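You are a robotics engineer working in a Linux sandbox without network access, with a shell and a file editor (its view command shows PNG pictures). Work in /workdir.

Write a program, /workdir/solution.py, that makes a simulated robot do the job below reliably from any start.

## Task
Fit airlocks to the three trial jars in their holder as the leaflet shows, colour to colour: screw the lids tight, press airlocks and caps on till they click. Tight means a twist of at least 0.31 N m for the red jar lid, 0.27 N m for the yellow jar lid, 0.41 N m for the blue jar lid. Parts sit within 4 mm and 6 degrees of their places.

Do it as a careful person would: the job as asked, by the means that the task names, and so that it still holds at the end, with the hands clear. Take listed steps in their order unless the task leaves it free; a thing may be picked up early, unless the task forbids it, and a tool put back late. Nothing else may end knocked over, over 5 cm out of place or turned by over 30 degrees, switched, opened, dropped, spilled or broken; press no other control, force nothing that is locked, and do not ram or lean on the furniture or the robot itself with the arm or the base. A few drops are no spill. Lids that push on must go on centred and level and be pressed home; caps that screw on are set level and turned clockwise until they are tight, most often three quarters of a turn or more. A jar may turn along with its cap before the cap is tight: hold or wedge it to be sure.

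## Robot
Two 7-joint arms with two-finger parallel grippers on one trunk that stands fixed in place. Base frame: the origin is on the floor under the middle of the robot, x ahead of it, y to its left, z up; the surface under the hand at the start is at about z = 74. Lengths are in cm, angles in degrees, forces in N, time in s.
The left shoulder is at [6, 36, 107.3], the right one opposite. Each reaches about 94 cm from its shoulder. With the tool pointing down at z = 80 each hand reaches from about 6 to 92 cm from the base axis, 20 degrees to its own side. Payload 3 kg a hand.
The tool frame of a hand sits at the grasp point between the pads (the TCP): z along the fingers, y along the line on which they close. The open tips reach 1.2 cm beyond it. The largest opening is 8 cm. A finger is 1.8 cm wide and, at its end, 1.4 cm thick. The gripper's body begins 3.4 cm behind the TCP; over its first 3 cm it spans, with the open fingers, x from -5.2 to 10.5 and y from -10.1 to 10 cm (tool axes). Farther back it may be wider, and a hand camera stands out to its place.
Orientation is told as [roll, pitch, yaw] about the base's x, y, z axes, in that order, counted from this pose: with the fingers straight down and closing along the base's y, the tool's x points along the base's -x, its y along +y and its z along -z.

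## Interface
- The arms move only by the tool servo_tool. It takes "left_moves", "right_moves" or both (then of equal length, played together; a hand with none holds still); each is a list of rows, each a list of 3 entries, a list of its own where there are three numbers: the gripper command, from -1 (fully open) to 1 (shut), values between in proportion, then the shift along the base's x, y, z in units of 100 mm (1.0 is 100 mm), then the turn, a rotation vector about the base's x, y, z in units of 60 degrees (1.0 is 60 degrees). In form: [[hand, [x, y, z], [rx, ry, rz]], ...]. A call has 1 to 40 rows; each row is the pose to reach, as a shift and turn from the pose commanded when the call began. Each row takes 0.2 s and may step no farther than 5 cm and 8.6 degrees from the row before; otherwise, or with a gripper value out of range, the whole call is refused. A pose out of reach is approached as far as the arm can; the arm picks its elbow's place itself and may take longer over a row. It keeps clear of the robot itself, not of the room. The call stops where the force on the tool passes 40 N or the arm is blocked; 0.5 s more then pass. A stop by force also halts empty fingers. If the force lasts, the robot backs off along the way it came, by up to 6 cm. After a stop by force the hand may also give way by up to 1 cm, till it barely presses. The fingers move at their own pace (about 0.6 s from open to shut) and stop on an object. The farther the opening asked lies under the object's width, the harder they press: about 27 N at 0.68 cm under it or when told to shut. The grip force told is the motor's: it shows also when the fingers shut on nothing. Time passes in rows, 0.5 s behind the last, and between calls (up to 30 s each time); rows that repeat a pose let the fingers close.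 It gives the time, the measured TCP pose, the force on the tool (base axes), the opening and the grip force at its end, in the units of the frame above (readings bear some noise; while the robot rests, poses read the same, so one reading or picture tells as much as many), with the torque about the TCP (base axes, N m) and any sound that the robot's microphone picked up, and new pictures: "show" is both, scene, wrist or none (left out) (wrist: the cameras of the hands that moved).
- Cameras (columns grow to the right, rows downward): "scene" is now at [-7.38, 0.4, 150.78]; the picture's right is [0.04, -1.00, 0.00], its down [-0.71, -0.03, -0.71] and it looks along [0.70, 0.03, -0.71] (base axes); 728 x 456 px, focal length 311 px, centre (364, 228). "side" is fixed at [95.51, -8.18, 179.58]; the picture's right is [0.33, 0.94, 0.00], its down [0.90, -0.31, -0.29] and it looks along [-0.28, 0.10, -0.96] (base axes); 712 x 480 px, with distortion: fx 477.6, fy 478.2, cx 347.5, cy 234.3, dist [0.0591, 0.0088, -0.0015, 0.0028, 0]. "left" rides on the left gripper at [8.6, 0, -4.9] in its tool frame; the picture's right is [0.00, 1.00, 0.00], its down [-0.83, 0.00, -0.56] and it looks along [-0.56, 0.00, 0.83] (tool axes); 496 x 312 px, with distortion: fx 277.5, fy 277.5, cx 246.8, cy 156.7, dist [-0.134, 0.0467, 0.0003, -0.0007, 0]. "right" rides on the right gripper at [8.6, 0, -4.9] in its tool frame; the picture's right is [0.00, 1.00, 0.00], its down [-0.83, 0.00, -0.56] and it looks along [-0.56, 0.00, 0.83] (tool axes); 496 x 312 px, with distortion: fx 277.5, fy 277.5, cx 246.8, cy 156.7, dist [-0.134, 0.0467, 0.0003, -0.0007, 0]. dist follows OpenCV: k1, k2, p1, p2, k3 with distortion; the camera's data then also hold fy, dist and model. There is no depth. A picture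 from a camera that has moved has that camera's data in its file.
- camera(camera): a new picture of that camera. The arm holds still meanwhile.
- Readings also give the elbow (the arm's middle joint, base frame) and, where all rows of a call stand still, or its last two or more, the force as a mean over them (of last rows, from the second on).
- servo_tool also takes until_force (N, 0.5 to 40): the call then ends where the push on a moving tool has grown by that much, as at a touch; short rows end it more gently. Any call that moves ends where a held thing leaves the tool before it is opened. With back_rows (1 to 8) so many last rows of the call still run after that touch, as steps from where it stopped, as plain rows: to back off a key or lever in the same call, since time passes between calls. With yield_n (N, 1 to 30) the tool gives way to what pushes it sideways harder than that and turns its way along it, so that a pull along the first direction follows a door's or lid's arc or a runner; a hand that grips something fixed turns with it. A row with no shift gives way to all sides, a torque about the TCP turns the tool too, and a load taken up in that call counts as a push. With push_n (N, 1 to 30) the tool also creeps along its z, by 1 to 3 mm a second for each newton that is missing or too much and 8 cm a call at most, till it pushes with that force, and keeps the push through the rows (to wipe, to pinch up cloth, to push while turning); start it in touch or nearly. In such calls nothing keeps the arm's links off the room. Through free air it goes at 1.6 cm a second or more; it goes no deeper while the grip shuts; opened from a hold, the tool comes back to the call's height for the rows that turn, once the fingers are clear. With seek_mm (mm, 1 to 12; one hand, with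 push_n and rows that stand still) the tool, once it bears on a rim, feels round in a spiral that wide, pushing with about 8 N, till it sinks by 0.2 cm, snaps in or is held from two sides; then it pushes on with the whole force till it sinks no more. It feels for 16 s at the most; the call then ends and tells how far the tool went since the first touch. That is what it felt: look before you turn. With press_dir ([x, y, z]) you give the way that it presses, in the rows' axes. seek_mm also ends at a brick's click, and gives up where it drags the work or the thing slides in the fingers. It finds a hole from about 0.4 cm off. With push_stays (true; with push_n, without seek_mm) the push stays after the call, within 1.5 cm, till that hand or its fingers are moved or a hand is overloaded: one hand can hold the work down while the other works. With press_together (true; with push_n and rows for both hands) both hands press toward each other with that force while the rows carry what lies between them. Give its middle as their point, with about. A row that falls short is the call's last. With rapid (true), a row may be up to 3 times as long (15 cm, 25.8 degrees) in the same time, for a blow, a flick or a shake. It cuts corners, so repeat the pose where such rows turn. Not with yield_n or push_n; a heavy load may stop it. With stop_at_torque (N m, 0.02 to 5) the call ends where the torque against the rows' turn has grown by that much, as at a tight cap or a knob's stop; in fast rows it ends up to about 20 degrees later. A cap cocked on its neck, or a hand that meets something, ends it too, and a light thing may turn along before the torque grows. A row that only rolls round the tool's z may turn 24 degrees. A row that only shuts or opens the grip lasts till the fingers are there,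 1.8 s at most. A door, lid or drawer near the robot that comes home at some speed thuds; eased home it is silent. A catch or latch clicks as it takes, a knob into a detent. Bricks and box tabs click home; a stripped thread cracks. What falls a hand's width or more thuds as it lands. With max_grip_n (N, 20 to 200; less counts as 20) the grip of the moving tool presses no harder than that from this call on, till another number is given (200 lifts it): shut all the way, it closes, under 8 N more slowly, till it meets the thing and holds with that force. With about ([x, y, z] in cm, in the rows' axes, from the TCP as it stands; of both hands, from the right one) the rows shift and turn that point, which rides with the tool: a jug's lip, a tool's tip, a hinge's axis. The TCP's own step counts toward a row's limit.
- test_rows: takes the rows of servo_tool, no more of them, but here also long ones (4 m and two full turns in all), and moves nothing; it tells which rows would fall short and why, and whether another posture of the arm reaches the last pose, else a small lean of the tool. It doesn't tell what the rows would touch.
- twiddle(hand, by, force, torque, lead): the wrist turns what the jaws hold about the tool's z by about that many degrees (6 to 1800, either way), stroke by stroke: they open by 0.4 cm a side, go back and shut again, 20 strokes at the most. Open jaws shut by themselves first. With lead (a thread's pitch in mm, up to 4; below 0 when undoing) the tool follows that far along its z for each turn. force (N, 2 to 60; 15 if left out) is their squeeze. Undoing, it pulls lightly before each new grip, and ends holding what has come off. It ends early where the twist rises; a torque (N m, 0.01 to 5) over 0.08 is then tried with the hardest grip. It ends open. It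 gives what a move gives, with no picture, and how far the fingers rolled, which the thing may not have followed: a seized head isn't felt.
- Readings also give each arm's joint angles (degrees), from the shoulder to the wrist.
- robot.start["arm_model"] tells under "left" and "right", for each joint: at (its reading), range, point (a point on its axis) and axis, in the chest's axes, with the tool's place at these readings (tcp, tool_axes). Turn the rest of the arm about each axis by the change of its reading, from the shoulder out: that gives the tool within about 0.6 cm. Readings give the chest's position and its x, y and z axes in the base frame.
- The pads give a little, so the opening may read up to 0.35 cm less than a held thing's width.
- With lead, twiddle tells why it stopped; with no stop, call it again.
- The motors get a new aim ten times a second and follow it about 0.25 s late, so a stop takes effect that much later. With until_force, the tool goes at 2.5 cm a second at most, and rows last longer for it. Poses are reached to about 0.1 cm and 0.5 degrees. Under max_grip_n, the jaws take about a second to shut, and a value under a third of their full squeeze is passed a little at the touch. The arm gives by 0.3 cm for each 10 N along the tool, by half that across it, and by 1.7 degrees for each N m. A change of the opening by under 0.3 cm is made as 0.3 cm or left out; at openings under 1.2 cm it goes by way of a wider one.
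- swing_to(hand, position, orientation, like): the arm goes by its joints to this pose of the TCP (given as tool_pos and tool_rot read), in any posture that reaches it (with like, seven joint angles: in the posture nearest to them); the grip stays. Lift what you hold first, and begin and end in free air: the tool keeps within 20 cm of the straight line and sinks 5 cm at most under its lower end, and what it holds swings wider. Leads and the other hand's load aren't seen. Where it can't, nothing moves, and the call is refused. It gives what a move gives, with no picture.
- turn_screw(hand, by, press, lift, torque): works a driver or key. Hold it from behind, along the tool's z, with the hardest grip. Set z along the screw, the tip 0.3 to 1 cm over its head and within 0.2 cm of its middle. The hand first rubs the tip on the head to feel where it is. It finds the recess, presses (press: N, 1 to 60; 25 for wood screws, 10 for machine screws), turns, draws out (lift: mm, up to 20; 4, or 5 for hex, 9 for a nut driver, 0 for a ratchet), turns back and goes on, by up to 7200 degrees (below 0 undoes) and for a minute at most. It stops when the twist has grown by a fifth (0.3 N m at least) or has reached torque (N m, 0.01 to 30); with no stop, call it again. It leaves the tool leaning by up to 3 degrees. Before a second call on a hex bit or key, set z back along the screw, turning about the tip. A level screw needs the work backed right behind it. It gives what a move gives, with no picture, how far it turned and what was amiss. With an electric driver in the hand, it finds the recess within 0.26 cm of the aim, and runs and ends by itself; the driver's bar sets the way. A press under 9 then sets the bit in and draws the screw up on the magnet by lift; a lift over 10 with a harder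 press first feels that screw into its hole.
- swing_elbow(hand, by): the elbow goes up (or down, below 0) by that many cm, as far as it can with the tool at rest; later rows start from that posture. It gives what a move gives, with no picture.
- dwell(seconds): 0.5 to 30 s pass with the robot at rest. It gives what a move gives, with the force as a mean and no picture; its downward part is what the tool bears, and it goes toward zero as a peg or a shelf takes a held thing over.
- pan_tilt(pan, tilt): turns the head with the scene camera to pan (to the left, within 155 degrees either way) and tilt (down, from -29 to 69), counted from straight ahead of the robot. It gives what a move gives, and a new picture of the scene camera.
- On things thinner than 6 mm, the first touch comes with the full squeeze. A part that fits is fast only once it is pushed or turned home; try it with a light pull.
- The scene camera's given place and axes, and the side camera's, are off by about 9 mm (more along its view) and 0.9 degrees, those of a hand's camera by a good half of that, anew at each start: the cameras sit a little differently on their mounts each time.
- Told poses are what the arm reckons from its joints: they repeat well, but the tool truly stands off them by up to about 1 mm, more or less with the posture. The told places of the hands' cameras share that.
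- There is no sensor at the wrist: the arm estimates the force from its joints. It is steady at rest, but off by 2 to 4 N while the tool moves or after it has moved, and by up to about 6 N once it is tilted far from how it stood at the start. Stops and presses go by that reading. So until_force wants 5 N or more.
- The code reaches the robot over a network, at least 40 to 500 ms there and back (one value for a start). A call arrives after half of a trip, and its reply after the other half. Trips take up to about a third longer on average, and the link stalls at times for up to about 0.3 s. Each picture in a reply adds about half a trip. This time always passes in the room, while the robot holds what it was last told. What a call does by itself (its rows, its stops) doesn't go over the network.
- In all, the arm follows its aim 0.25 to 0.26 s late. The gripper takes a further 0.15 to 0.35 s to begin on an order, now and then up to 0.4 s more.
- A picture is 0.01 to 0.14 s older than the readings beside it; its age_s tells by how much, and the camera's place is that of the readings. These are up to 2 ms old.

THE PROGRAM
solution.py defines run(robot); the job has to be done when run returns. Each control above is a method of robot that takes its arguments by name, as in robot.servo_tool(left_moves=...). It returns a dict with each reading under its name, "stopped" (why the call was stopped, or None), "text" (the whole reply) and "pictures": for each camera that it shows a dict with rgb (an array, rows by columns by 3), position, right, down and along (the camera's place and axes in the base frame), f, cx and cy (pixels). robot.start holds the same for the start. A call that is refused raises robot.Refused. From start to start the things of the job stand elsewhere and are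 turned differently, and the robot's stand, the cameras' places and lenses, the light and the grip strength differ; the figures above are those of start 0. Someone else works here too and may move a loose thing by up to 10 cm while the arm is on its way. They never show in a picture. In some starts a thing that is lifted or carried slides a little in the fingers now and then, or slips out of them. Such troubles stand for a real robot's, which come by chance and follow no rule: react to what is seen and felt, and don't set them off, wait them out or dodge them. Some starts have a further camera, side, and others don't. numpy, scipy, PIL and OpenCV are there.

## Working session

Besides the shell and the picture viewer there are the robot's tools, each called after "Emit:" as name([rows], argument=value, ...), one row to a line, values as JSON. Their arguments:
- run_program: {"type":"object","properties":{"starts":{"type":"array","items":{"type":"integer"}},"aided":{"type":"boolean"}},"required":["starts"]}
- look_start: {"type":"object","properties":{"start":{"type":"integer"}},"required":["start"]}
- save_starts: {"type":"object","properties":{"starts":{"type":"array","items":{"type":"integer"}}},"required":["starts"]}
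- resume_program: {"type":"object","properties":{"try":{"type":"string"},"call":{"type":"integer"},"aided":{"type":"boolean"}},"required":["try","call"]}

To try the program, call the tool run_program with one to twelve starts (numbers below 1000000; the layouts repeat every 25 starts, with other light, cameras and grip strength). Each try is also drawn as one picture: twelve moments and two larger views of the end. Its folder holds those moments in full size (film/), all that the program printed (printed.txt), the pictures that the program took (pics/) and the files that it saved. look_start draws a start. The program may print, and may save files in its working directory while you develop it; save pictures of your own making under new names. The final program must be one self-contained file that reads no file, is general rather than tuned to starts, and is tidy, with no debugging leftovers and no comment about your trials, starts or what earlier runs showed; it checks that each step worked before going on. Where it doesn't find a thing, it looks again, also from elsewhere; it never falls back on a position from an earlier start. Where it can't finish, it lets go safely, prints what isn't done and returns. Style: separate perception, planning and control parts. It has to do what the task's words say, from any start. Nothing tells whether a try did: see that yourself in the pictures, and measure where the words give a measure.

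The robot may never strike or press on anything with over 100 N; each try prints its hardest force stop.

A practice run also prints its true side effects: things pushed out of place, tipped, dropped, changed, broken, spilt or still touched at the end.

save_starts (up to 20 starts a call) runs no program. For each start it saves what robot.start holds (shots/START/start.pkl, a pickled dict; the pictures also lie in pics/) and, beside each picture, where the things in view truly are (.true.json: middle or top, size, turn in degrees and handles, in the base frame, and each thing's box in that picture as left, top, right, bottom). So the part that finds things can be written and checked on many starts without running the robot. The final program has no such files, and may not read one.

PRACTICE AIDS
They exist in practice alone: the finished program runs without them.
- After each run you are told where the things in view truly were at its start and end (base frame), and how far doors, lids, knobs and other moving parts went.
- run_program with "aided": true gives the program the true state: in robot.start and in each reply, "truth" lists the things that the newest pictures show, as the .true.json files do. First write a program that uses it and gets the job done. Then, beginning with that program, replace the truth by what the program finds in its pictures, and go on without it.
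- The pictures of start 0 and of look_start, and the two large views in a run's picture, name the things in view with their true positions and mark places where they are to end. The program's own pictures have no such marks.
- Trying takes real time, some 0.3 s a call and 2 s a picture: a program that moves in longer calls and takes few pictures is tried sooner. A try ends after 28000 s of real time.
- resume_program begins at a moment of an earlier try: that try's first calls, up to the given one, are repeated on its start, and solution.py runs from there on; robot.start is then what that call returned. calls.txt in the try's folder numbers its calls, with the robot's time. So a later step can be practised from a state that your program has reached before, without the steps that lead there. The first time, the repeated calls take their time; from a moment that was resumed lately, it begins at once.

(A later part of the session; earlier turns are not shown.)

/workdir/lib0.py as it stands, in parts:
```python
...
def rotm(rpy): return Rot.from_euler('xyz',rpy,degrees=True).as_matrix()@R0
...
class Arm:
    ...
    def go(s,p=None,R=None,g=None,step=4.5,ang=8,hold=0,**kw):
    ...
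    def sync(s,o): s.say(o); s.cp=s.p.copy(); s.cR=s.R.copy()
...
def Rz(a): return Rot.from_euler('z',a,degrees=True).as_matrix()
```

Emit:
resume_program(try="runs/006_start0", call=25, aided=true)

```text
start 0: the program ran to its end; ended at 108 s after 24 calls; force stops 0; side effects: none; picture: runs/007_start0/film.png
truly, at the start (base frame, cm): red trial jar middle [73.8, 16.3, 80.4], turned 172.0 degrees; white float middle [84.0, -11.3, 75.1], turned -92.0 degrees; yellow trial jar middle [90.6, 33.3, 76.7], turned -91.0 degrees; white float middle [76.7, -30.6, 75.1], turned 2.0 degrees; blue trial jar middle [77.5, 26.0, 80.4], turned -90.0 degrees; white float middle [72.1, -22.7, 76.6], turned 26.0 degrees; red jar lid middle [68.5, 37.9, 75.9], turned -17.0 degrees; red airlock middle [78.0, -19.0, 79.3], turned -90.0 degrees; red airlock cap middle [75.7, -9.3, 75.6], turned 15.0 degrees; yellow jar lid middle [68.5, 26.0, 75.9], turned -90.0 degrees; yellow airlock middle [94.2, -26.4, 75.7], turned -5.0 degrees; yellow airlock cap middle [62.8, -12.4, 75.6], turned 103.0 degrees; blue jar lid middle [55.6, 34.6, 75.9], turned 12.0 degrees; blue airlock middle [83.0, 5.1, 76.3], turned 15.0 degrees; blue airlock cap middle [50.5, -2.9, 74.6], turned 40.0 degrees; jar holder middle [64.0, 6.0, 76.8], turned -90.0 degrees
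truly, at the end (base frame, cm): red trial jar middle [64.7, 15.4, 81.4], turned 143.0 degrees; white float middle [84.0, -11.3, 75.1], turned -92.0 degrees; yellow trial jar middle [90.6, 33.3, 76.7], turned -91.0 degrees; white float middle [76.7, -30.6, 75.1], turned 2.0 degrees; blue trial jar middle [77.5, 26.0, 80.4], turned -90.0 degrees; white float middle [72.1, -22.7, 76.6], turned 26.0 degrees; red jar lid middle [64.7, 15.4, 86.6], turned -126.0 degrees; red airlock middle [78.0, -19.0, 79.3], turned -90.0 degrees; red airlock cap middle [75.7, -9.3, 75.6], turned 15.0 degrees; yellow jar lid middle [68.5, 26.0, 75.9], turned -90.0 degrees; yellow airlock middle [94.2, -26.4, 75.7], turned -5.0 degrees; yellow airlock cap middle [62.8, -12.4, 75.6], turned 103.0 degrees; blue jar lid middle [55.5, 34.6, 75.8], turned 12.0 degrees; blue airlock middle [83.3, 4.3, 76.1], turned -25.0 degrees; blue airlock cap middle [50.5, -2.9, 74.6], turned 40.0 degrees; jar holder middle [64.0, 6.0, 76.8], turned -90.0 degrees
 76.0 [64.78 15.42 86.78] [  0.3  -0.5 -19.7] w 5.4 27.0 f [-0.2  0.2  6.6] m [ 0.12 -0.18  0.  ]  | jar [64.8, 15.4, 81.4] y155 t0 | lid [64.9, 15.4, 86.8] y54 t0
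l 78.3 [64.8  15.43 86.76] [  0.2  -0.5 -34.7] w 5.4 27.0 f [-0.6 -0.2  6.8] m [ 0.14 -0.26  0.08]  | jar [64.9, 15.4, 81.4] y155 t0 | lid [64.9, 15.4, 86.8] y39 t0
l 80.8 [64.8  15.43 86.74] [  0.3  -0.6 -49.8] w 5.4 27.1 f [-0.3  0.7  8.4] m [ 0.1  -0.07  0.1 ]  | jar [64.9, 15.4, 81.4] y154 t0 | lid [64.9, 15.4, 86.8] y24 t0
l 83.2 [64.83 15.43 86.74] [  0.2  -0.6 -64.9] w 5.4 27.4 f [ 0.8 -2.2  7. ] m [ 0.16 -0.12  0.04]  | jar [64.9, 15.4, 81.4] y153 t0 | lid [64.9, 15.4, 86.7] y9 t0
l 85.5 [64.85 15.39 86.72] [  0.3  -0.6 -79.8] w 5.4 26.7 f [ 2.2 -0.4  7. ] m [ 0.15 -0.05  0.02]  | jar [64.9, 15.3, 81.4] y150 t0 | lid [64.9, 15.4, 86.7] y-6 t0
l 87.8 [64.84 15.41 86.71] [  0.3  -0.4 -94.9] w 5.4 27.3 f [ 1.3 -0.8  6.7] m [-0.02 -0.14  0.07]  | jar [64.9, 15.4, 81.4] y149 t0 | lid [64.8, 15.4, 86.7] y-21 t0
l 90.2 [64.81 15.4  86.69] [   0.3   -0.3 -109.7] w 5.4 26.4 f [ 0.3 -1.6  7. ] m [ 0.09 -0.12 -0.04]  | jar [64.8, 15.4, 81.4] y148 t0 | lid [64.8, 15.4, 86.7] y-36 t0
l 92.7 [64.81 15.41 86.66] [   0.3   -0.4 -125.2] w 5.4 27.3 f [ 0.2 -1.1  7.7] m [ 0.03 -0.04  0.02]  | jar [64.8, 15.4, 81.4] y147 t0 | lid [64.8, 15.4, 86.7] y-51 t0
l 95.0 [64.81 15.41 86.65] [   0.4   -0.3 -139.7] w 5.4 26.4 f [ 0.  -0.9  8.2] m [0.1  0.04 0.02]  | jar [64.8, 15.4, 81.4] y147 t0 | lid [64.8, 15.4, 86.7] y-66 t0
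l 97.2 [64.81 15.4  86.63] [   0.4   -0.2 -154.9] w 5.4 27.3 f [-0.9 -0.7  8.6] m [-0.01  0.01 -0.03]  | jar [64.8, 15.4, 81.4] y147 t0 | lid [64.8, 15.4, 86.6] y-81 t0
l 99.5 [64.78 15.39 86.61] [   0.1   -0.1 -170. ] w 5.4 27.1 f [ 0.3 -0.9  7.9] m [-0.12  0.05 -0.05]  | jar [64.8, 15.4, 81.4] y145 t0 | lid [64.8, 15.4, 86.6] y-96 t0
l 101.9 [64.79 15.42 86.6 ] [  0.2  -0.2 175.2] w 5.4 27.1 f [-1.2 -0.7  7.5] m [ 0.21 -0.25  0.07]  | jar [64.8, 15.4, 81.4] y143 t0 | lid [64.8, 15.4, 86.6] y-111 t0
l 104.2 [64.77 15.39 86.58] [  0.2   0.  160.3] w 5.4 26.7 f [0.2 0.1 7.8] m [ 0.17 -0.11  0.05]  | jar [64.8, 15.4, 81.4] y143 t0 | lid [64.8, 15.4, 86.6] y-126 t0
l 106.2 [64.76 15.38 86.59] [  0.2  -0.1 160.2] w 7.99 0.0 f [ 0.2 -0.8 -0.1] m [ 0.13 -0.13  0.04]  | jar [64.7, 15.4, 81.4] y143 t0 | lid [64.7, 15.4, 86.6] y-126 t0
l 107.5 [64.65 15.54 92.12] [  0.2  -0.1 160.3] w 7.99 0.1 f [ 0.9 -0.1 -0.6] m [-0.09  0.01  0.1 ]  | jar [64.7, 15.4, 81.4] y143 t0 | lid [64.7, 15.4, 86.6] y-126 t0
```

```bash
cd /workdir; d=$(ls -d runs/*|tail -1); grep -E "^[lr] " $d/printed.txt | cut -c1-230 | head -14
```

```text
l 51.4 [64.74 15.45 87.31] [  0.    0.  159.8] w 7.99 0.2 f [ 0.6 -1.1 -0.7] m [0.1  0.02 0.04]  | jar [64.8, 15.5, 81.4] y159 t0 | lid [64.8, 15.5, 86.9] y144 t0
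l 55.8 [64.66 15.46 86.83] [  0.   -0.4 -59.9] w 7.99 0.0 f [-0.7 -0.2 -1.2] m [ 0.12 -0.2  -0.08]  | jar [64.8, 15.5, 81.4] y159 t0 | lid [64.8, 15.5, 86.9] y144 t0
l 60.1 [64.66 15.48 86.88] [-0.2 -0.2 70.2] w 7.99 0.0 f [ 0.3 -1.1 -0.7] m [ 0.16 -0.12 -0.02]  | jar [64.8, 15.5, 81.4] y159 t0 | lid [64.8, 15.5, 86.9] y144 t0
l 62.2 [64.67 15.45 86.91] [-0.2 -0.2 70. ] w 5.4 27.4 f [ 0.4 -1.3 -0.6] m [ 0.18 -0.12 -0.02]  | jar [64.7, 15.5, 81.4] y159 t0 | lid [64.7, 15.5, 86.9] y144 t0
l 64.5 [64.72 15.41 86.87] [ 0.2 -0.1 55.1] w 5.4 27.1 f [-0.9 -1.5  7.2] m [ 0.01  0.17 -0.05]  | jar [64.8, 15.4, 81.4] y158 t0 | lid [64.8, 15.4, 86.9] y129 t0
l 67.0 [64.75 15.41 86.84] [ 0.2 -0.3 40.2] w 5.4 27.2 f [-0.8 -0.8  7.2] m [0.11 0.01 0.  ]  | jar [64.8, 15.4, 81.4] y157 t0 | lid [64.8, 15.5, 86.8] y114 t0
l 69.2 [64.75 15.39 86.82] [ 0.3 -0.4 25.3] w 5.4 26.6 f [0.  0.2 7.9] m [0.17 0.13 0.02]  | jar [64.8, 15.4, 81.4] y157 t0 | lid [64.8, 15.4, 86.8] y99 t0
l 71.5 [64.78 15.38 86.8 ] [ 0.3 -0.4 10.2] w 5.4 27.4 f [-1.2  1.1  9.3] m [ 0.11 -0.1  -0.07]  | jar [64.8, 15.4, 81.4] y156 t0 | lid [64.8, 15.4, 86.8] y84 t0
l 73.8 [64.77 15.41 86.79] [ 0.3 -0.5 -4.8] w 5.4 27.0 f [-0.2 -0.9  8.7] m [ 0.15 -0.01 -0.03]  | jar [64.8, 15.4, 81.4] y156 t0 | lid [64.8, 15.4, 86.8] y69 t0
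l 76.0 [64.78 15.42 86.78] [  0.3  -0.5 -19.7] w 5.4 27.0 f [-0.2  0.2  6.6] m [ 0.12 -0.18  0.  ]  | jar [64.8, 15.4, 81.4] y155 t0 | lid [64.9, 15.4, 86.8] y54 t0
l 78.3 [64.8  15.43 86.76] [  0.2  -0.5 -34.7] w 5.4 27.0 f [-0.6 -0.2  6.8] m [ 0.14 -0.26  0.08]  | jar [64.9, 15.4, 81.4] y155 t0 | lid [64.9, 15.4, 86.8] y39 t0
l 80.8 [64.8  15.43 86.74] [  0.3  -0.6 -49.8] w 5.4 27.1 f [-0.3  0.7  8.4] m [ 0.1  -0.07  0.1 ]  | jar [64.9, 15.4, 81.4] y154 t0 | lid [64.9, 15.4, 86.8] y24 t0
l 83.2 [64.83 15.43 86.74] [  0.2  -0.6 -64.9] w 5.4 27.4 f [ 0.8 -2.2  7. ] m [ 0.16 -0.12  0.04]  | jar [64.9, 15.4, 81.4] y153 t0 | lid [64.9, 15.4, 86.7] y9 t0
l 85.5 [64.85 15.39 86.72] [  0.3  -0.6 -79.8] w 5.4 26.7 f [ 2.2 -0.4  7. ] m [ 0.15 -0.05  0.02]  | jar [64.9, 15.3, 81.4] y150 t0 | lid [64.9, 15.4, 86.7] y-6 t0
```

```bash
cd /workdir; cat > ex1.py <<'E'
def run(robot):
    L=Arm(robot,'left'); L.cut=300
    L.watch=['red trial jar','red jar lid']
    L.go(R=rotm([0,0,-60])); L.go(R=rotm([0,0,70]))
    L.go(g=1,hold=1,max_grip_n=200)
    for k in range(9):
        L.go(R=Rz(-30)@L.cR,push_n=8,ang=6,stop_at_torque=0.5)
    L.go(g=-1,hold=1)
    L.go(R=rotm([0,0,-60]))
    L.sync(robot.twiddle(hand='left',by=120,force=40,torque=0.55,lead=4))
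    print(L.o['text'][:400])
E
cat lib0.py ex1.py > solution.py
```

```text
(no output)
```

Emit:
resume_program(try="runs/007_start0", call=48, aided=true)

```text
start 0: the program ran to its end; ended at 150 s after 15 calls; force stops 0; side effects: none; picture: runs/008_start0/film.png
truly, at the start (base frame, cm): red trial jar middle [73.8, 16.3, 80.4], turned 172.0 degrees; white float middle [84.0, -11.3, 75.1], turned -92.0 degrees; yellow trial jar middle [90.6, 33.3, 76.7], turned -91.0 degrees; white float middle [76.7, -30.6, 75.1], turned 2.0 degrees; blue trial jar middle [77.5, 26.0, 80.4], turned -90.0 degrees; white float middle [72.1, -22.7, 76.6], turned 26.0 degrees; red jar lid middle [68.5, 37.9, 75.9], turned -17.0 degrees; red airlock middle [78.0, -19.0, 79.3], turned -90.0 degrees; red airlock cap middle [75.7, -9.3, 75.6], turned 15.0 degrees; yellow jar lid middle [68.5, 26.0, 75.9], turned -90.0 degrees; yellow airlock middle [94.2, -26.4, 75.7], turned -5.0 degrees; yellow airlock cap middle [62.8, -12.4, 75.6], turned 103.0 degrees; blue jar lid middle [55.6, 34.6, 75.9], turned 12.0 degrees; blue airlock middle [83.0, 5.1, 76.3], turned 15.0 degrees; blue airlock cap middle [50.5, -2.9, 74.6], turned 40.0 degrees; jar holder middle [64.0, 6.0, 76.8], turned -90.0 degrees
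truly, at the end (base frame, cm): red trial jar middle [64.7, 15.4, 81.4], turned 120.0 degrees; white float middle [84.0, -11.3, 75.1], turned -92.0 degrees; yellow trial jar middle [90.6, 33.3, 76.7], turned -91.0 degrees; white float middle [76.7, -30.6, 75.1], turned 2.0 degrees; blue trial jar middle [77.5, 26.0, 80.4], turned -90.0 degrees; white float middle [72.1, -22.7, 76.6], turned 26.0 degrees; red jar lid middle [64.7, 15.4, 86.6], turned -155.0 degrees; red airlock middle [78.0, -19.0, 79.3], turned -90.0 degrees; red airlock cap middle [75.7, -9.3, 75.6], turned 15.0 degrees; yellow jar lid middle [68.5, 26.0, 75.9], turned -90.0 degrees; yellow airlock middle [94.2, -26.4, 75.7], turned -5.0 degrees; yellow airlock cap middle [62.8, -12.4, 75.6], turned 103.0 degrees; blue jar lid middle [55.5, 34.6, 75.8], turned 12.0 degrees; blue airlock middle [83.5, 4.1, 76.1], turned -29.0 degrees; blue airlock cap middle [50.5, -2.9, 74.6], turned 40.0 degrees; jar holder middle [64.0, 6.0, 76.8], turned -90.0 degrees
 | jar [64.7, 15.4, 81.4] y143 t0 | lid [64.7, 15.4, 86.6] y-126 t0
l 119.2 [64.8  15.38 86.17] [-0.1 -0.2 40. ] w 5.4 27.2 f [-1.5 -0.1 10.8] m [ 0.01 -0.17  0.25]  | jar [64.8, 15.4, 81.4] y119 t0 | lid [64.8, 15.4, 86.6] y-155 t0
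l 121.1 [64.75 15.39 86.16] [ 0.  -0.5 10. ] w 5.4 27.3 f [ 0.3 -0.8  6.8] m [ 0.08 -0.05  0.03]  | jar [64.8, 15.4, 81.4] y90 t0 | lid [64.8, 15.4, 86.6] y175 t0
l 123.0 [64.81 15.41 86.16] [  0.1  -0.4 -19.9] w 5.4 26.8 f [0.7 0.6 7.7] m [ 0.11 -0.05  0.14]  | jar [64.8, 15.4, 81.4] y60 t0 | lid [64.8, 15.4, 86.6] y145 t0
l 124.8 [64.79 15.38 86.16] [  0.1  -0.5 -50.2] w 5.4 27.0 f [ 0.3 -0.1  7. ] m [0.12 0.   0.2 ]  | jar [64.8, 15.4, 81.4] y30 t0 | lid [64.8, 15.4, 86.6] y115 t0
l 126.7 [64.77 15.38 86.16] [  0.1  -0.5 -80.2] w 5.4 26.5 f [ 0.  -1.   6.6] m [0.02 0.   0.15]  | jar [64.8, 15.4, 81.4] y0 t0 | lid [64.8, 15.4, 86.6] y85 t0
l 128.6 [64.73 15.36 86.18] [   0.2   -0.3 -109.9] w 5.4 26.7 f [ 1.  -0.8  6.8] m [-0.1   0.02  0.15]  | jar [64.8, 15.4, 81.4] y-30 t0 | lid [64.8, 15.4, 86.6] y55 t0
l 130.5 [64.72 15.4  86.17] [   0.1   -0.2 -140.2] w 5.4 27.0 f [ 0.3 -0.2  7.3] m [0.15 0.01 0.03]  | jar [64.8, 15.4, 81.4] y-60 t0 | lid [64.8, 15.4, 86.6] y25 t0
l 132.4 [64.71 15.38 86.17] [   0.    -0.1 -170.2] w 5.4 26.9 f [-0.7 -1.6  8.4] m [0.26 0.11 0.04]  | jar [64.7, 15.4, 81.4] y-90 t0 | lid [64.7, 15.4, 86.6] y-5 t0
l 134.2 [64.73 15.43 86.14] [  0.    0.1 160. ] w 5.4 26.7 f [-0.9 -1.2  7.7] m [ 0.07 -0.06  0.06]  | jar [64.8, 15.4, 81.4] y-120 t0 | lid [64.8, 15.4, 86.6] y-35 t0
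l 136.7 [64.72 15.43 86.14] [  0.    0.1 160.1] w 7.99 0.1 f [ 0.5 -1.3 -2.1] m [ 0.04 -0.14  0.02]  | jar [64.7, 15.4, 81.4] y-120 t0 | lid [64.7, 15.4, 86.6] y-35 t0
l 141.2 [64.7  15.45 85.75] [ -0.3  -0.4 -60.1] w 7.99 0.0 f [-0.6 -0.5  0.1] m [ 0.09 -0.21  0.19]  | jar [64.7, 15.4, 81.4] y-120 t0 | lid [64.7, 15.4, 86.6] y-35 t0
l 149.4 [64.65 15.43 85.75] [  0.2  -0.1 179.9] w 6.94 0.1 f [ 0.1 -1.  -1.2] m [-0.06 -0.07 -0.03] {'fingers rolled': '120.0', 'strokes': '2'} | jar [64.7, 15.4, 81.4] y120 t0 | lid [64.7, 15.4, 86.6] y-155 t0
time_s: 149.4
left_tool_pos: [64.65, 15.43, 85.75]
left_tool_rot: [0.2, -0.1, 179.9]
left_wrist_force: [0.1, -1.0, -1.2]
left_mean force: [0.06, -0.99, -1.23]
left_moment: [-0.06, -0.07, -0.03]
left_grip_width: 6.94
left_grip_force: 0.1
left_joint angles: [-15.6, 35.9, 37.0, 110.1, -30.1, 44.1, -141.7]
left_elbow: [30.3, 37.59, 128.99]
right_tool_pos: [50.01, -30.0, 108.03]
right_tool_rot: [0.0, 0
```

```bash
cd /workdir; d=$(ls -d runs/*|tail -1); grep -E "^[lr] " $d/printed.txt | cut -c1-230 | head -7; tail -3 runs/007_start0/calls.txt
```

```text
l 110.7 [64.68 15.44 86.18] [ -0.2  -0.1 -60.2] w 7.99 0.0 f [-0.6 -0.5  0.2] m [-0.03 -0.24 -0.13]  | jar [64.7, 15.4, 81.4] y143 t0 | lid [64.7, 15.4, 86.6] y-126 t0
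l 115.0 [64.68 15.45 86.19] [-0.  -0.2 70. ] w 7.99 0.1 f [ 0.7  0.1 -1.2] m [ 0.06 -0.01  0.01]  | jar [64.7, 15.4, 81.4] y143 t0 | lid [64.7, 15.4, 86.6] y-126 t0
l 117.4 [64.69 15.44 86.19] [ 0.  -0.2 69.8] w 5.4 26.8 f [ 1.1  0.1 -1.2] m [0.04 0.02 0.03]  | jar [64.7, 15.4, 81.4] y143 t0 | lid [64.7, 15.4, 86.6] y-126 t0
l 119.2 [64.8  15.38 86.17] [-0.1 -0.2 40. ] w 5.4 27.2 f [-1.5 -0.1 10.8] m [ 0.01 -0.17  0.25]  | jar [64.8, 15.4, 81.4] y119 t0 | lid [64.8, 15.4, 86.6] y-155 t0
l 121.1 [64.75 15.39 86.16] [ 0.  -0.5 10. ] w 5.4 27.3 f [ 0.3 -0.8  6.8] m [ 0.08 -0.05  0.03]  | jar [64.8, 15.4, 81.4] y90 t0 | lid [64.8, 15.4, 86.6] y175 t0
l 123.0 [64.81 15.41 86.16] [  0.1  -0.4 -19.9] w 5.4 26.8 f [0.7 0.6 7.7] m [ 0.11 -0.05  0.14]  | jar [64.8, 15.4, 81.4] y60 t0 | lid [64.8, 15.4, 86.6] y145 t0
l 124.8 [64.79 15.38 86.16] [  0.1  -0.5 -50.2] w 5.4 27.0 f [ 0.3 -0.1  7. ] m [0.12 0.   0.2 ]  | jar [64.8, 15.4, 81.4] y30 t0 | lid [64.8, 15.4, 86.6] y115 t0
47 104.2 s servo_tool
48 106.2 s servo_tool
49 107.5 s servo_tool
```

```bash
cd /workdir; cat > ex1.py <<'E'
def run(robot):
    L=Arm(robot,'left'); L.cut=100
    L.watch=['red trial jar','red jar lid','jar holder']
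    def ms(n=6):
        M=np.array([robot.dwell(seconds=0.5)['left_moment'] for i in range(n)]); print('l   moment',M.mean(0).round(2),M.std(0).round(2))
    ms()
    for f in (15,22,30):
        L.go(push_n=f,hold=6)
        L.go(R=Rz(-25)@L.cR,push_n=f,ang=3); ms(4)
    L.go(R=Rz(-25)@L.cR,push_n=30,ang=3,push_stays=True); ms(4)
    L.go(R=Rz(-25)@L.cR,push_n=30,ang=3,stop_at_torque=0.3); ms(4)
    L.go(R=Rz(10)@L.cR,push_n=30,ang=3); ms(4)
E
cat lib0.py ex1.py > solution.py
```

```text
(no output)
```

Emit:
resume_program(try="runs/008_start0", call=52, aided=true)

```text
start 0: the program ran to its end; ended at 182 s after 39 calls; force stops 0; side effects: al lid red is still touched; picture: runs/009_start0/film.png
truly, at the start (base frame, cm): red trial jar middle [73.8, 16.3, 80.4], turned 172.0 degrees; white float middle [84.0, -11.3, 75.1], turned -92.0 degrees; yellow trial jar middle [90.6, 33.3, 76.7], turned -91.0 degrees; white float middle [76.7, -30.6, 75.1], turned 2.0 degrees; blue trial jar middle [77.5, 26.0, 80.4], turned -90.0 degrees; white float middle [72.1, -22.7, 76.6], turned 26.0 degrees; red jar lid middle [68.5, 37.9, 75.9], turned -17.0 degrees; red airlock middle [78.0, -19.0, 79.3], turned -90.0 degrees; red airlock cap middle [75.7, -9.3, 75.6], turned 15.0 degrees; yellow jar lid middle [68.5, 26.0, 75.9], turned -90.0 degrees; yellow airlock middle [94.2, -26.4, 75.7], turned -5.0 degrees; yellow airlock cap middle [62.8, -12.4, 75.6], turned 103.0 degrees; blue jar lid middle [55.6, 34.6, 75.9], turned 12.0 degrees; blue airlock middle [83.0, 5.1, 76.3], turned 15.0 degrees; blue airlock cap middle [50.5, -2.9, 74.6], turned 40.0 degrees; jar holder middle [64.0, 6.0, 76.8], turned -90.0 degrees
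truly, at the end (base frame, cm): red trial jar middle [65.1, 15.7, 81.4], turned 109.0 degrees; white float middle [84.0, -11.3, 75.1], turned -92.0 degrees; yellow trial jar middle [90.6, 33.3, 76.7], turned -91.0 degrees; white float middle [76.7, -30.6, 75.1], turned 2.0 degrees; blue trial jar middle [77.6, 26.0, 80.4], turned -90.0 degrees; white float middle [72.2, -22.7, 76.6], turned 26.0 degrees; red jar lid middle [65.1, 15.7, 86.6], turned -166.0 degrees; red airlock middle [78.1, -19.0, 79.3], turned -90.0 degrees; red airlock cap middle [75.8, -9.3, 75.6], turned 15.0 degrees; yellow jar lid middle [68.6, 26.0, 75.9], turned -90.0 degrees; yellow airlock middle [94.2, -26.4, 75.7], turned -5.0 degrees; yellow airlock cap middle [62.9, -12.4, 75.6], turned 103.0 degrees; blue jar lid middle [55.6, 34.6, 75.8], turned 12.0 degrees; blue airlock middle [83.5, 4.1, 76.1], turned -28.0 degrees; blue airlock cap middle [50.5, -2.9, 74.6], turned 40.0 degrees; jar holder middle [64.1, 6.0, 76.8], turned -90.0 degrees
l   moment [ 0.05 -0.24  0.1 ] [0.02 0.01 0.01]
l 130.0 [64.81 15.44 84.09] [-0.6 -0.6 39.7] w 7.99 0.1 f [-5.1  2.1 16.1] m [ 0.03 -0.28  0.01]  | jar [64.9, 15.4, 81.4] y119 t0 | lid [64.9, 15.4, 86.6] y-156 t0 | holder [64.0, 6.0, 76.8] y-90 t0
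l 132.6 [64.82 15.36 84.09] [-0.3 -0.6 14.9] w 7.99 0.1 f [-2.4 -0.5 15. ] m [ 0.22 -0.07  0.01]  | jar [65.0, 15.4, 81.4] y116 t0 | lid [65.0, 15.4, 86.6] y-159 t0 | holder [64.0, 6.0, 76.8] y-90 t0
l   moment [ 0.21 -0.05 -0.04] [0.   0.   0.01]
l 140.3 [64.89 15.34 84.11] [-0.4 -0.7 14.8] w 7.99 0.1 f [-4.5  0.7 21.1] m [ 0.19 -0.08 -0.01]  | jar [65.0, 15.4, 81.4] y116 t0 | lid [65.0, 15.4, 86.6] y-159 t0 | holder [64.0, 6.0, 76.8] y-90 t0
l 143.0 [64.85 15.22 84.09] [-0.2 -1.  -9.8] w 7.99 0.0 f [-4.3 -0.7 22.2] m [ 0.17 -0.17  0.09]  | jar [65.0, 15.5, 81.4] y114 t0 | lid [65.0, 15.5, 86.6] y-160 t0 | holder [64.0, 6.0, 76.8] y-90 t0
l   moment [ 0.17 -0.18  0.02] [0.01 0.01 0.01]
l 150.6 [64.9  15.22 84.1 ] [-0.2 -1.3 -9.9] w 7.99 0.2 f [-7.7  0.7 29.7] m [ 0.16 -0.26  0.05]  | jar [65.0, 15.5, 81.4] y114 t0 | lid [65.1, 15.5, 86.6] y-161 t0 | holder [64.0, 6.0, 76.8] y-90 t0
l 153.3 [64.88 15.21 84.1 ] [  0.4  -1.  -35.1] w 7.99 0.1 f [-6.3 -1.3 28.6] m [ 0.26 -0.21  0.17]  | jar [65.1, 15.6, 81.4] y111 t0 | lid [65.1, 15.6, 86.6] y-164 t0 | holder [64.0, 6.0, 76.8] y-90 t0
l   moment [ 0.26 -0.22  0.08] [0.   0.01 0.01]
l 161.3 [64.85 15.14 84.08] [  0.9  -0.9 -60. ] w 7.99 0.1 f [-7.1 -2.6 29.7] m [ 0.29 -0.21  0.28]  | jar [65.1, 15.7, 81.4] y109 t0 | lid [65.1, 15.7, 86.6] y-166 t0 | holder [64.1, 6.0, 76.8] y-90 t0
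l   moment [ 0.28 -0.21  0.2 ] [0.01 0.01 0.01]
l 169.4 [64.81 15.1  84.08] [  0.8  -0.1 -85.1] w 7.99 0.1 f [-7.8 -3.  29.2] m [ 0.19 -0.27  0.25]  | jar [65.1, 15.7, 81.4] y108 t1 | lid [65.2, 15.7, 86.6] y-167 t1 | holder [64.1, 6.0, 76.8] y-90 t0
l   moment [ 0.2  -0.26  0.18] [0.   0.01 0.01]
l 176.5 [64.96 15.13 84.08] [  1.   -0.4 -75.7] w 7.99 0.0 f [-4.6 -0.8 29.7] m [ 0.07 -0.09  0.02]  | jar [65.1, 15.7, 81.4] y108 t0 | lid [65.1, 15.7, 86.6] y-167 t0 | holder [64.1, 6.0, 76.8] y-90 t0
l   moment [ 0.08 -0.08  0.06] [0.01 0.01 0.01]
```

```bash
cd /workdir; d=$(ls -d runs/*|tail -1); grep -E "^[lr] " $d/printed.txt | cut -c1-260 | head -5
```

```text
l   moment [ 0.05 -0.24  0.1 ] [0.02 0.01 0.01]
l 130.0 [64.81 15.44 84.09] [-0.6 -0.6 39.7] w 7.99 0.1 f [-5.1  2.1 16.1] m [ 0.03 -0.28  0.01]  | jar [64.9, 15.4, 81.4] y119 t0 | lid [64.9, 15.4, 86.6] y-156 t0 | holder [64.0, 6.0, 76.8] y-90 t0
l 132.6 [64.82 15.36 84.09] [-0.3 -0.6 14.9] w 7.99 0.1 f [-2.4 -0.5 15. ] m [ 0.22 -0.07  0.01]  | jar [65.0, 15.4, 81.4] y116 t0 | lid [65.0, 15.4, 86.6] y-159 t0 | holder [64.0, 6.0, 76.8] y-90 t0
l   moment [ 0.21 -0.05 -0.04] [0.   0.   0.01]
l 140.3 [64.89 15.34 84.11] [-0.4 -0.7 14.8] w 7.99 0.1 f [-4.5  0.7 21.1] m [ 0.19 -0.08 -0.01]  | jar [65.0, 15.4, 81.4] y116 t0 | lid [65.0, 15.4, 86.6] y-159 t0 | holder [64.0, 6.0, 76.8] y-90 t0
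```

```bash
cd /workdir; cat > ex1.py <<'E'
def run(robot):
    L=Arm(robot,'left'); L.cut=100; L.g=1
    L.watch=['red trial jar','red jar lid','jar holder']
    for f in (15,22,30):
        L.go(push_n=f,hold=6)
        L.go(R=Rz(-20)@L.cR,push_n=f,ang=3)
    L.go(R=Rz(-25)@L.cR,push_n=30,ang=1)
    L.go(R=Rz(-25)@L.cR,push_n=30,ang=8)
    L.go(R=Rz(-25)@L.cR,push_n=30,ang=3,stop_at_torque=0.3)
    L.go(R=Rz(10)@L.cR,push_n=30,ang=3)
    L.go(R=Rz(10)@L.cR,push_n=30,ang=3)
E
cat lib0.py ex1.py > solution.py
```

```text
(no output)
```

Emit:
resume_program(try="runs/008_start0", call=52, aided=true)

```text
start 0: the program ran to its end; ended at 147 s after 11 calls; force stops 0; side effects: al jar red is still touched; al lid red is still touched; picture: runs/010_start0/film.png
truly, at the start (base frame, cm): red trial jar middle [73.8, 16.3, 80.4], turned 172.0 degrees; white float middle [84.0, -11.3, 75.1], turned -92.0 degrees; yellow trial jar middle [90.6, 33.3, 76.7], turned -91.0 degrees; white float middle [76.7, -30.6, 75.1], turned 2.0 degrees; blue trial jar middle [77.5, 26.0, 80.4], turned -90.0 degrees; white float middle [72.1, -22.7, 76.6], turned 26.0 degrees; red jar lid middle [68.5, 37.9, 75.9], turned -17.0 degrees; red airlock middle [78.0, -19.0, 79.3], turned -90.0 degrees; red airlock cap middle [75.7, -9.3, 75.6], turned 15.0 degrees; yellow jar lid middle [68.5, 26.0, 75.9], turned -90.0 degrees; yellow airlock middle [94.2, -26.4, 75.7], turned -5.0 degrees; yellow airlock cap middle [62.8, -12.4, 75.6], turned 103.0 degrees; blue jar lid middle [55.6, 34.6, 75.9], turned 12.0 degrees; blue airlock middle [83.0, 5.1, 76.3], turned 15.0 degrees; blue airlock cap middle [50.5, -2.9, 74.6], turned 40.0 degrees; jar holder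 middle [64.0, 6.0, 76.8], turned -90.0 degrees
truly, at the end (base frame, cm): red trial jar middle [65.0, 15.3, 81.4], turned 27.0 degrees; white float middle [84.0, -11.3, 75.1], turned -92.0 degrees; yellow trial jar middle [90.6, 33.3, 76.7], turned -91.0 degrees; white float middle [76.7, -30.6, 75.1], turned 2.0 degrees; blue trial jar middle [77.5, 26.0, 80.4], turned -90.0 degrees; white float middle [72.1, -22.7, 76.6], turned 26.0 degrees; red jar lid middle [65.0, 15.3, 86.6], turned 95.0 degrees; red airlock middle [78.0, -19.0, 79.3], turned -90.0 degrees; red airlock cap middle [75.7, -9.3, 75.6], turned 15.0 degrees; yellow jar lid middle [68.5, 26.0, 75.9], turned -90.0 degrees; yellow airlock middle [94.2, -26.4, 75.7], turned -5.0 degrees; yellow airlock cap middle [62.8, -12.4, 75.6], turned 103.0 degrees; blue jar lid middle [55.5, 34.6, 75.8], turned 12.0 degrees; blue airlock middle [83.5, 4.1, 76.1], turned -29.0 degrees; blue airlock cap middle [50.5, -2.9, 74.6], turned 40.0 degrees; jar holder middle [64.0, 6.0, 76.8], turned -90.0 degrees
l 121.5 [64.84 15.38 86.16] [-0.1 -0.3 39.8] w 5.4 26.6 f [-3.   0.4 14.4] m [ 0.07 -0.17  0.1 ]  | jar [64.9, 15.4, 81.4] y119 t0 | lid [64.9, 15.4, 86.6] y-156 t0 | holder [64.0, 6.0, 76.8] y-90 t0
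l 123.8 [64.84 15.36 86.15] [-0.  -0.4 20.2] w 5.4 27.3 f [-2.7 -0.7 16.3] m [ 0.29 -0.05  0.36]  | jar [64.8, 15.4, 81.4] y103 t0 | lid [64.9, 15.4, 86.6] y-175 t0 | holder [64.0, 6.0, 76.8] y-90 t0
l 126.1 [64.88 15.36 86.14] [ 0.  -0.5 19.9] w 5.4 26.8 f [-2.9 -0.2 21.6] m [ 0.37 -0.04  0.24]  | jar [64.9, 15.3, 81.4] y102 t0 | lid [64.9, 15.4, 86.6] y-175 t0 | holder [64.0, 6.0, 76.8] y-90 t0
l 128.3 [64.97 15.36 86.13] [-0.1 -0.8  0.1] w 5.4 26.7 f [-0.3  0.7 22.7] m [0.03 0.05 0.3 ]  | jar [65.0, 15.4, 81.4] y85 t0 | lid [65.0, 15.4, 86.6] y165 t0 | holder [64.0, 6.0, 76.8] y-90 t0
l 130.6 [65.01 15.33 86.11] [-0.2 -1.  -0.4] w 5.4 26.8 f [-3.3  2.2 28.6] m [-0.01 -0.03  0.09]  | jar [65.0, 15.4, 81.4] y85 t0 | lid [65.0, 15.4, 86.6] y165 t0 | holder [64.0, 6.0, 76.8] y-90 t0
l 132.8 [65.04 15.46 85.86] [ -0.2  -0.9 -19.7] w 5.37 25.6 f [-4.6  2.2 29. ] m [ 0.07 -0.17  0.29]  | jar [65.0, 15.5, 81.4] y76 t0 | lid [65.0, 15.5, 86.6] y149 t0 | holder [64.0, 6.0, 76.8] y-90 t0
l 138.7 [65.04 15.56 85.79] [  0.2  -0.9 -44.2] w 5.37 25.7 f [-2.7  5.6 29.5] m [-0.12 -0.08  0.56]  | jar [65.0, 15.6, 81.4] y58 t0 | lid [65.0, 15.6, 86.6] y125 t0 | holder [64.0, 6.0, 76.8] y-90 t0
l 140.4 [65.02 15.53 85.72] [  0.4  -0.6 -69.1] w 5.37 25.8 f [-3.4  5.8 28.4] m [0.01 0.04 0.57]  | jar [65.0, 15.6, 81.4] y33 t0 | lid [65.0, 15.6, 86.6] y101 t0 | holder [64.0, 6.0, 76.8] y-90 t0
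l 143.9 [65.   15.52 85.69] [  0.2  -0.3 -94.2] w 5.37 25.3 f [-4.8  5.3 30.4] m [-0.13  0.32  0.5 ]  | jar [65.0, 15.6, 81.4] y8 t0 | lid [65.0, 15.6, 86.6] y76 t0 | holder [64.0, 6.0, 76.8] y-90 t0
l 145.5 [65.01 15.35 85.67] [  0.1  -0.4 -85.7] w 5.37 25.8 f [-3.2  3.1 28.4] m [ 0.05  0.09 -0.25]  | jar [65.0, 15.4, 81.4] y17 t0 | lid [65.0, 15.4, 86.6] y85 t0 | holder [64.0, 6.0, 76.8] y-90 t0
l 147.2 [65.   15.25 85.67] [  0.1  -0.4 -75.8] w 5.37 25.8 f [-2.7  0.5 29.9] m [ 0.13  0.14 -0.34]  | jar [65.0, 15.3, 81.4] y27 t0 | lid [65.0, 15.3, 86.6] y94 t0 | holder [64.0, 6.0, 76.8] y-90 t0
```

```bash
cd /workdir; d=$(ls -d runs/*|tail -1); grep -E "^[lr] " $d/printed.txt | cut -c1-260 | head -2
```

```text
l 121.5 [64.84 15.38 86.16] [-0.1 -0.3 39.8] w 5.4 26.6 f [-3.   0.4 14.4] m [ 0.07 -0.17  0.1 ]  | jar [64.9, 15.4, 81.4] y119 t0 | lid [64.9, 15.4, 86.6] y-156 t0 | holder [64.0, 6.0, 76.8] y-90 t0
l 123.8 [64.84 15.36 86.15] [-0.  -0.4 20.2] w 5.4 27.3 f [-2.7 -0.7 16.3] m [ 0.29 -0.05  0.36]  | jar [64.8, 15.4, 81.4] y103 t0 | lid [64.9, 15.4, 86.6] y-175 t0 | holder [64.0, 6.0, 76.8] y-90 t0
```

```bash
cd /workdir; cat > ex1.py <<'E'
import time
def run(robot):
    t0=time.time()
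    L=Arm(robot,'left'); L.cut=50; L.g=1
    L.watch=['red trial jar','red jar lid','jar holder']
    piv=np.array([L.p[0],L.p[1],77.3])
    def lean(a,**kw):
        Q=Rot.from_euler('x',a,degrees=True).as_matrix()
        return L.go(piv+Q@(L.cp-piv),Q@L.cR,ang=0.5,**kw)
    L.cp[2]-=0.1
    for k in range(8):
        lean(1.0,push_n=15)
        if L.f[1]>7: break
    for k in range(3):
        ax=L.cR[:,2]
        L.go(R=Rot.from_rotvec(ax*20,degrees=True).as_matrix()@L.cR,push_n=15,ang=3)
    lean(0.5,push_n=15)
    for k in range(2):
        ax=L.cR[:,2]
        L.go(R=Rot.from_rotvec(ax*20,degrees=True).as_matrix()@L.cR,push_n=15,ang=3)
    print('l wall',time.time()-t0)
E
cat lib0.py ex1.py > solution.py
```

```text
(no output)
```

Emit:
resume_program(try="runs/008_start0", call=52, aided=true)

```text
start 0: the program ran to its end; ended at 142 s after 14 calls; force stops 0; side effects: al lid red is still touched; picture: runs/011_start0/film.png
truly, at the start (base frame, cm): red trial jar middle [73.8, 16.3, 80.4], turned 172.0 degrees; white float middle [84.0, -11.3, 75.1], turned -92.0 degrees; yellow trial jar middle [90.6, 33.3, 76.7], turned -91.0 degrees; white float middle [76.7, -30.6, 75.1], turned 2.0 degrees; blue trial jar middle [77.5, 26.0, 80.4], turned -90.0 degrees; white float middle [72.1, -22.7, 76.6], turned 26.0 degrees; red jar lid middle [68.5, 37.9, 75.9], turned -17.0 degrees; red airlock middle [78.0, -19.0, 79.3], turned -90.0 degrees; red airlock cap middle [75.7, -9.3, 75.6], turned 15.0 degrees; yellow jar lid middle [68.5, 26.0, 75.9], turned -90.0 degrees; yellow airlock middle [94.2, -26.4, 75.7], turned -5.0 degrees; yellow airlock cap middle [62.8, -12.4, 75.6], turned 103.0 degrees; blue jar lid middle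 [55.6, 34.6, 75.9], turned 12.0 degrees; blue airlock middle [83.0, 5.1, 76.3], turned 15.0 degrees; blue airlock cap middle [50.5, -2.9, 74.6], turned 40.0 degrees; jar holder middle [64.0, 6.0, 76.8], turned -90.0 degrees
truly, at the end (base frame, cm): red trial jar middle [65.0, 14.8, 81.7], turned 33.0 degrees; white float middle [84.0, -11.3, 75.1], turned -92.0 degrees; yellow trial jar middle [90.6, 33.3, 76.7], turned -91.0 degrees; white float middle [76.7, -30.6, 75.1], turned 2.0 degrees; blue trial jar middle [77.5, 26.0, 80.4], turned -90.0 degrees; white float middle [72.1, -22.7, 76.6], turned 26.0 degrees; red jar lid middle [64.9, 13.9, 86.8], turned 106.0 degrees; red airlock middle [78.0, -19.0, 79.3], turned -90.0 degrees; red airlock cap middle [75.7, -9.3, 75.6], turned 15.0 degrees; yellow jar lid middle [68.5, 26.0, 75.9], turned -90.0 degrees; yellow airlock middle [94.2, -26.4, 75.7], turned -5.0 degrees; yellow airlock cap middle [62.8, -12.4, 75.6], turned 103.0 degrees; blue jar lid middle [55.5, 34.6, 75.8], turned 12.0 degrees; blue airlock middle [83.5, 4.1, 76.1], turned -28.0 degrees; blue airlock cap middle [50.5, -2.9, 74.6], turned 40.0 degrees; jar holder middle [64.0, 6.0, 76.8], turned -90.0 degrees
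 y119 t1 | lid [64.9, 15.3, 86.6] y-156 t1 | holder [64.0, 6.0, 76.8] y-90 t0
l 123.2 [64.91 15.12 86.23] [ 1.7 -2.2 39.6] w 5.4 27.1 f [-1.6  6.5 14.9] m [ 0.04 -0.18  0.09]  | jar [64.9, 15.3, 81.5] y119 t2 | lid [64.9, 15.1, 86.6] y-156 t2 | holder [64.0, 6.0, 76.8] y-90 t0
l 124.4 [64.91 15.01 86.22] [ 2.5 -2.7 39.6] w 5.4 27.4 f [-0.9  5.7 16.5] m [ 0.05 -0.19  0.16]  | jar [64.9, 15.2, 81.5] y119 t3 | lid [64.9, 15.0, 86.7] y-156 t3 | holder [64.0, 6.0, 76.8] y-90 t0
l 125.7 [64.93 14.89 86.26] [ 3.3 -3.6 39.7] w 5.4 27.1 f [ 0.1  6.  16.5] m [ 0.08 -0.19  0.18]  | jar [64.9, 15.2, 81.5] y119 t4 | lid [64.9, 14.8, 86.7] y-155 t4 | holder [64.0, 6.0, 76.8] y-90 t0
l 126.9 [64.92 14.73 86.31] [ 4.1 -4.1 39.8] w 5.4 26.8 f [ 0.1  6.2 15.2] m [ 0.14 -0.14  0.16]  | jar [64.9, 15.1, 81.6] y119 t5 | lid [65.0, 14.7, 86.7] y-155 t5 | holder [64.0, 6.0, 76.8] y-90 t0
l 128.2 [64.9  14.56 86.33] [ 5.  -5.2 39.9] w 5.4 27.5 f [-0.2  6.1 16.3] m [0.13 0.04 0.13]  | jar [64.9, 15.0, 81.6] y120 t6 | lid [64.9, 14.5, 86.8] y-155 t6 | holder [64.0, 6.0, 76.8] y-90 t0
l 129.4 [64.94 14.43 86.35] [ 5.8 -5.5 39.8] w 5.4 27.0 f [-0.8  6.5 16.7] m [0.24 0.03 0.12]  | jar [64.9, 15.0, 81.6] y120 t7 | lid [64.9, 14.4, 86.8] y-155 t7 | holder [64.0, 6.0, 76.8] y-90 t0
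l 131.7 [64.91 14.28 86.37] [ 7.4 -3.6 20. ] w 5.4 26.8 f [-0.1  2.6 14.3] m [ 0.17 -0.1   0.28]  | jar [65.0, 14.9, 81.7] y107 t8 | lid [64.9, 14.2, 86.8] y-175 t8 | holder [64.0, 6.0, 76.8] y-90 t0
l 134.0 [64.93 14.23 86.37] [ 8.5 -0.6  0.1] w 5.4 26.9 f [-0.2  1.9 15. ] m [ 0.14 -0.09  0.24]  | jar [65.0, 14.9, 81.7] y88 t8 | lid [65.0, 14.2, 86.8] y165 t8 | holder [64.0, 6.0, 76.8] y-90 t0
l 136.2 [64.91 14.22 86.37] [  8.1   2.2 -19.7] w 5.4 27.2 f [-0.6  2.4 15.9] m [ 0.29 -0.05  0.29]  | jar [65.0, 14.9, 81.7] y68 t9 | lid [64.9, 14.1, 86.8] y146 t9 | holder [64.0, 6.0, 76.8] y-90 t0
l 137.5 [64.96 14.14 86.36] [  8.5   2.5 -19.8] w 5.4 26.9 f [-0.4  3.7 16.8] m [0.21 0.05 0.14]  | jar [65.0, 14.9, 81.7] y68 t9 | lid [65.0, 14.1, 86.8] y145 t9 | holder [64.0, 6.0, 76.8] y-90 t0
l 139.8 [64.93 14.05 86.37] [  7.4   5.3 -39.6] w 5.4 26.8 f [-0.7  2.7 15.6] m [ 0.13 -0.21  0.15]  | jar [65.0, 14.9, 81.7] y48 t10 | lid [65.0, 14.0, 86.8] y126 t10 | holder [64.0, 6.0, 76.8] y-90 t0
l 142.0 [64.92 14.01 86.36] [  5.3   7.4 -59.1] w 5.4 26.7 f [ 1.6  1.8 14.7] m [ 0.05 -0.05  0.26]  | jar [65.0, 14.8, 81.7] y34 t10 | lid [64.9, 13.9, 86.8] y106 t10 | holder [64.0, 6.0, 76.8] y-90 t0
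l wall 57.90851593017578
```

```bash
cd /workdir; d=$(ls -d runs/*|tail -1); grep -E "^[lr] " $d/printed.txt | cut -c1-260 | head -4
```

```text
l 120.5 [64.84 15.35 86.16] [ 0.2 -0.6 39.9] w 5.4 27.6 f [-3.3  2.3 14.7] m [-0.11 -0.2   0.09]  | jar [64.8, 15.4, 81.4] y119 t0 | lid [64.9, 15.3, 86.6] y-155 t0 | holder [64.0, 6.0, 76.8] y-90 t0
l 121.8 [64.9  15.31 86.18] [ 0.8 -1.4 39.7] w 5.4 27.1 f [-2.7  4.2 15. ] m [-0.08 -0.28  0.06]  | jar [64.9, 15.3, 81.4] y119 t1 | lid [64.9, 15.3, 86.6] y-156 t1 | holder [64.0, 6.0, 76.8] y-90 t0
l 123.2 [64.91 15.12 86.23] [ 1.7 -2.2 39.6] w 5.4 27.1 f [-1.6  6.5 14.9] m [ 0.04 -0.18  0.09]  | jar [64.9, 15.3, 81.5] y119 t2 | lid [64.9, 15.1, 86.6] y-156 t2 | holder [64.0, 6.0, 76.8] y-90 t0
l 124.4 [64.91 15.01 86.22] [ 2.5 -2.7 39.6] w 5.4 27.4 f [-0.9  5.7 16.5] m [ 0.05 -0.19  0.16]  | jar [64.9, 15.2, 81.5] y119 t3 | lid [64.9, 15.0, 86.7] y-156 t3 | holder [64.0, 6.0, 76.8] y-90 t0
```

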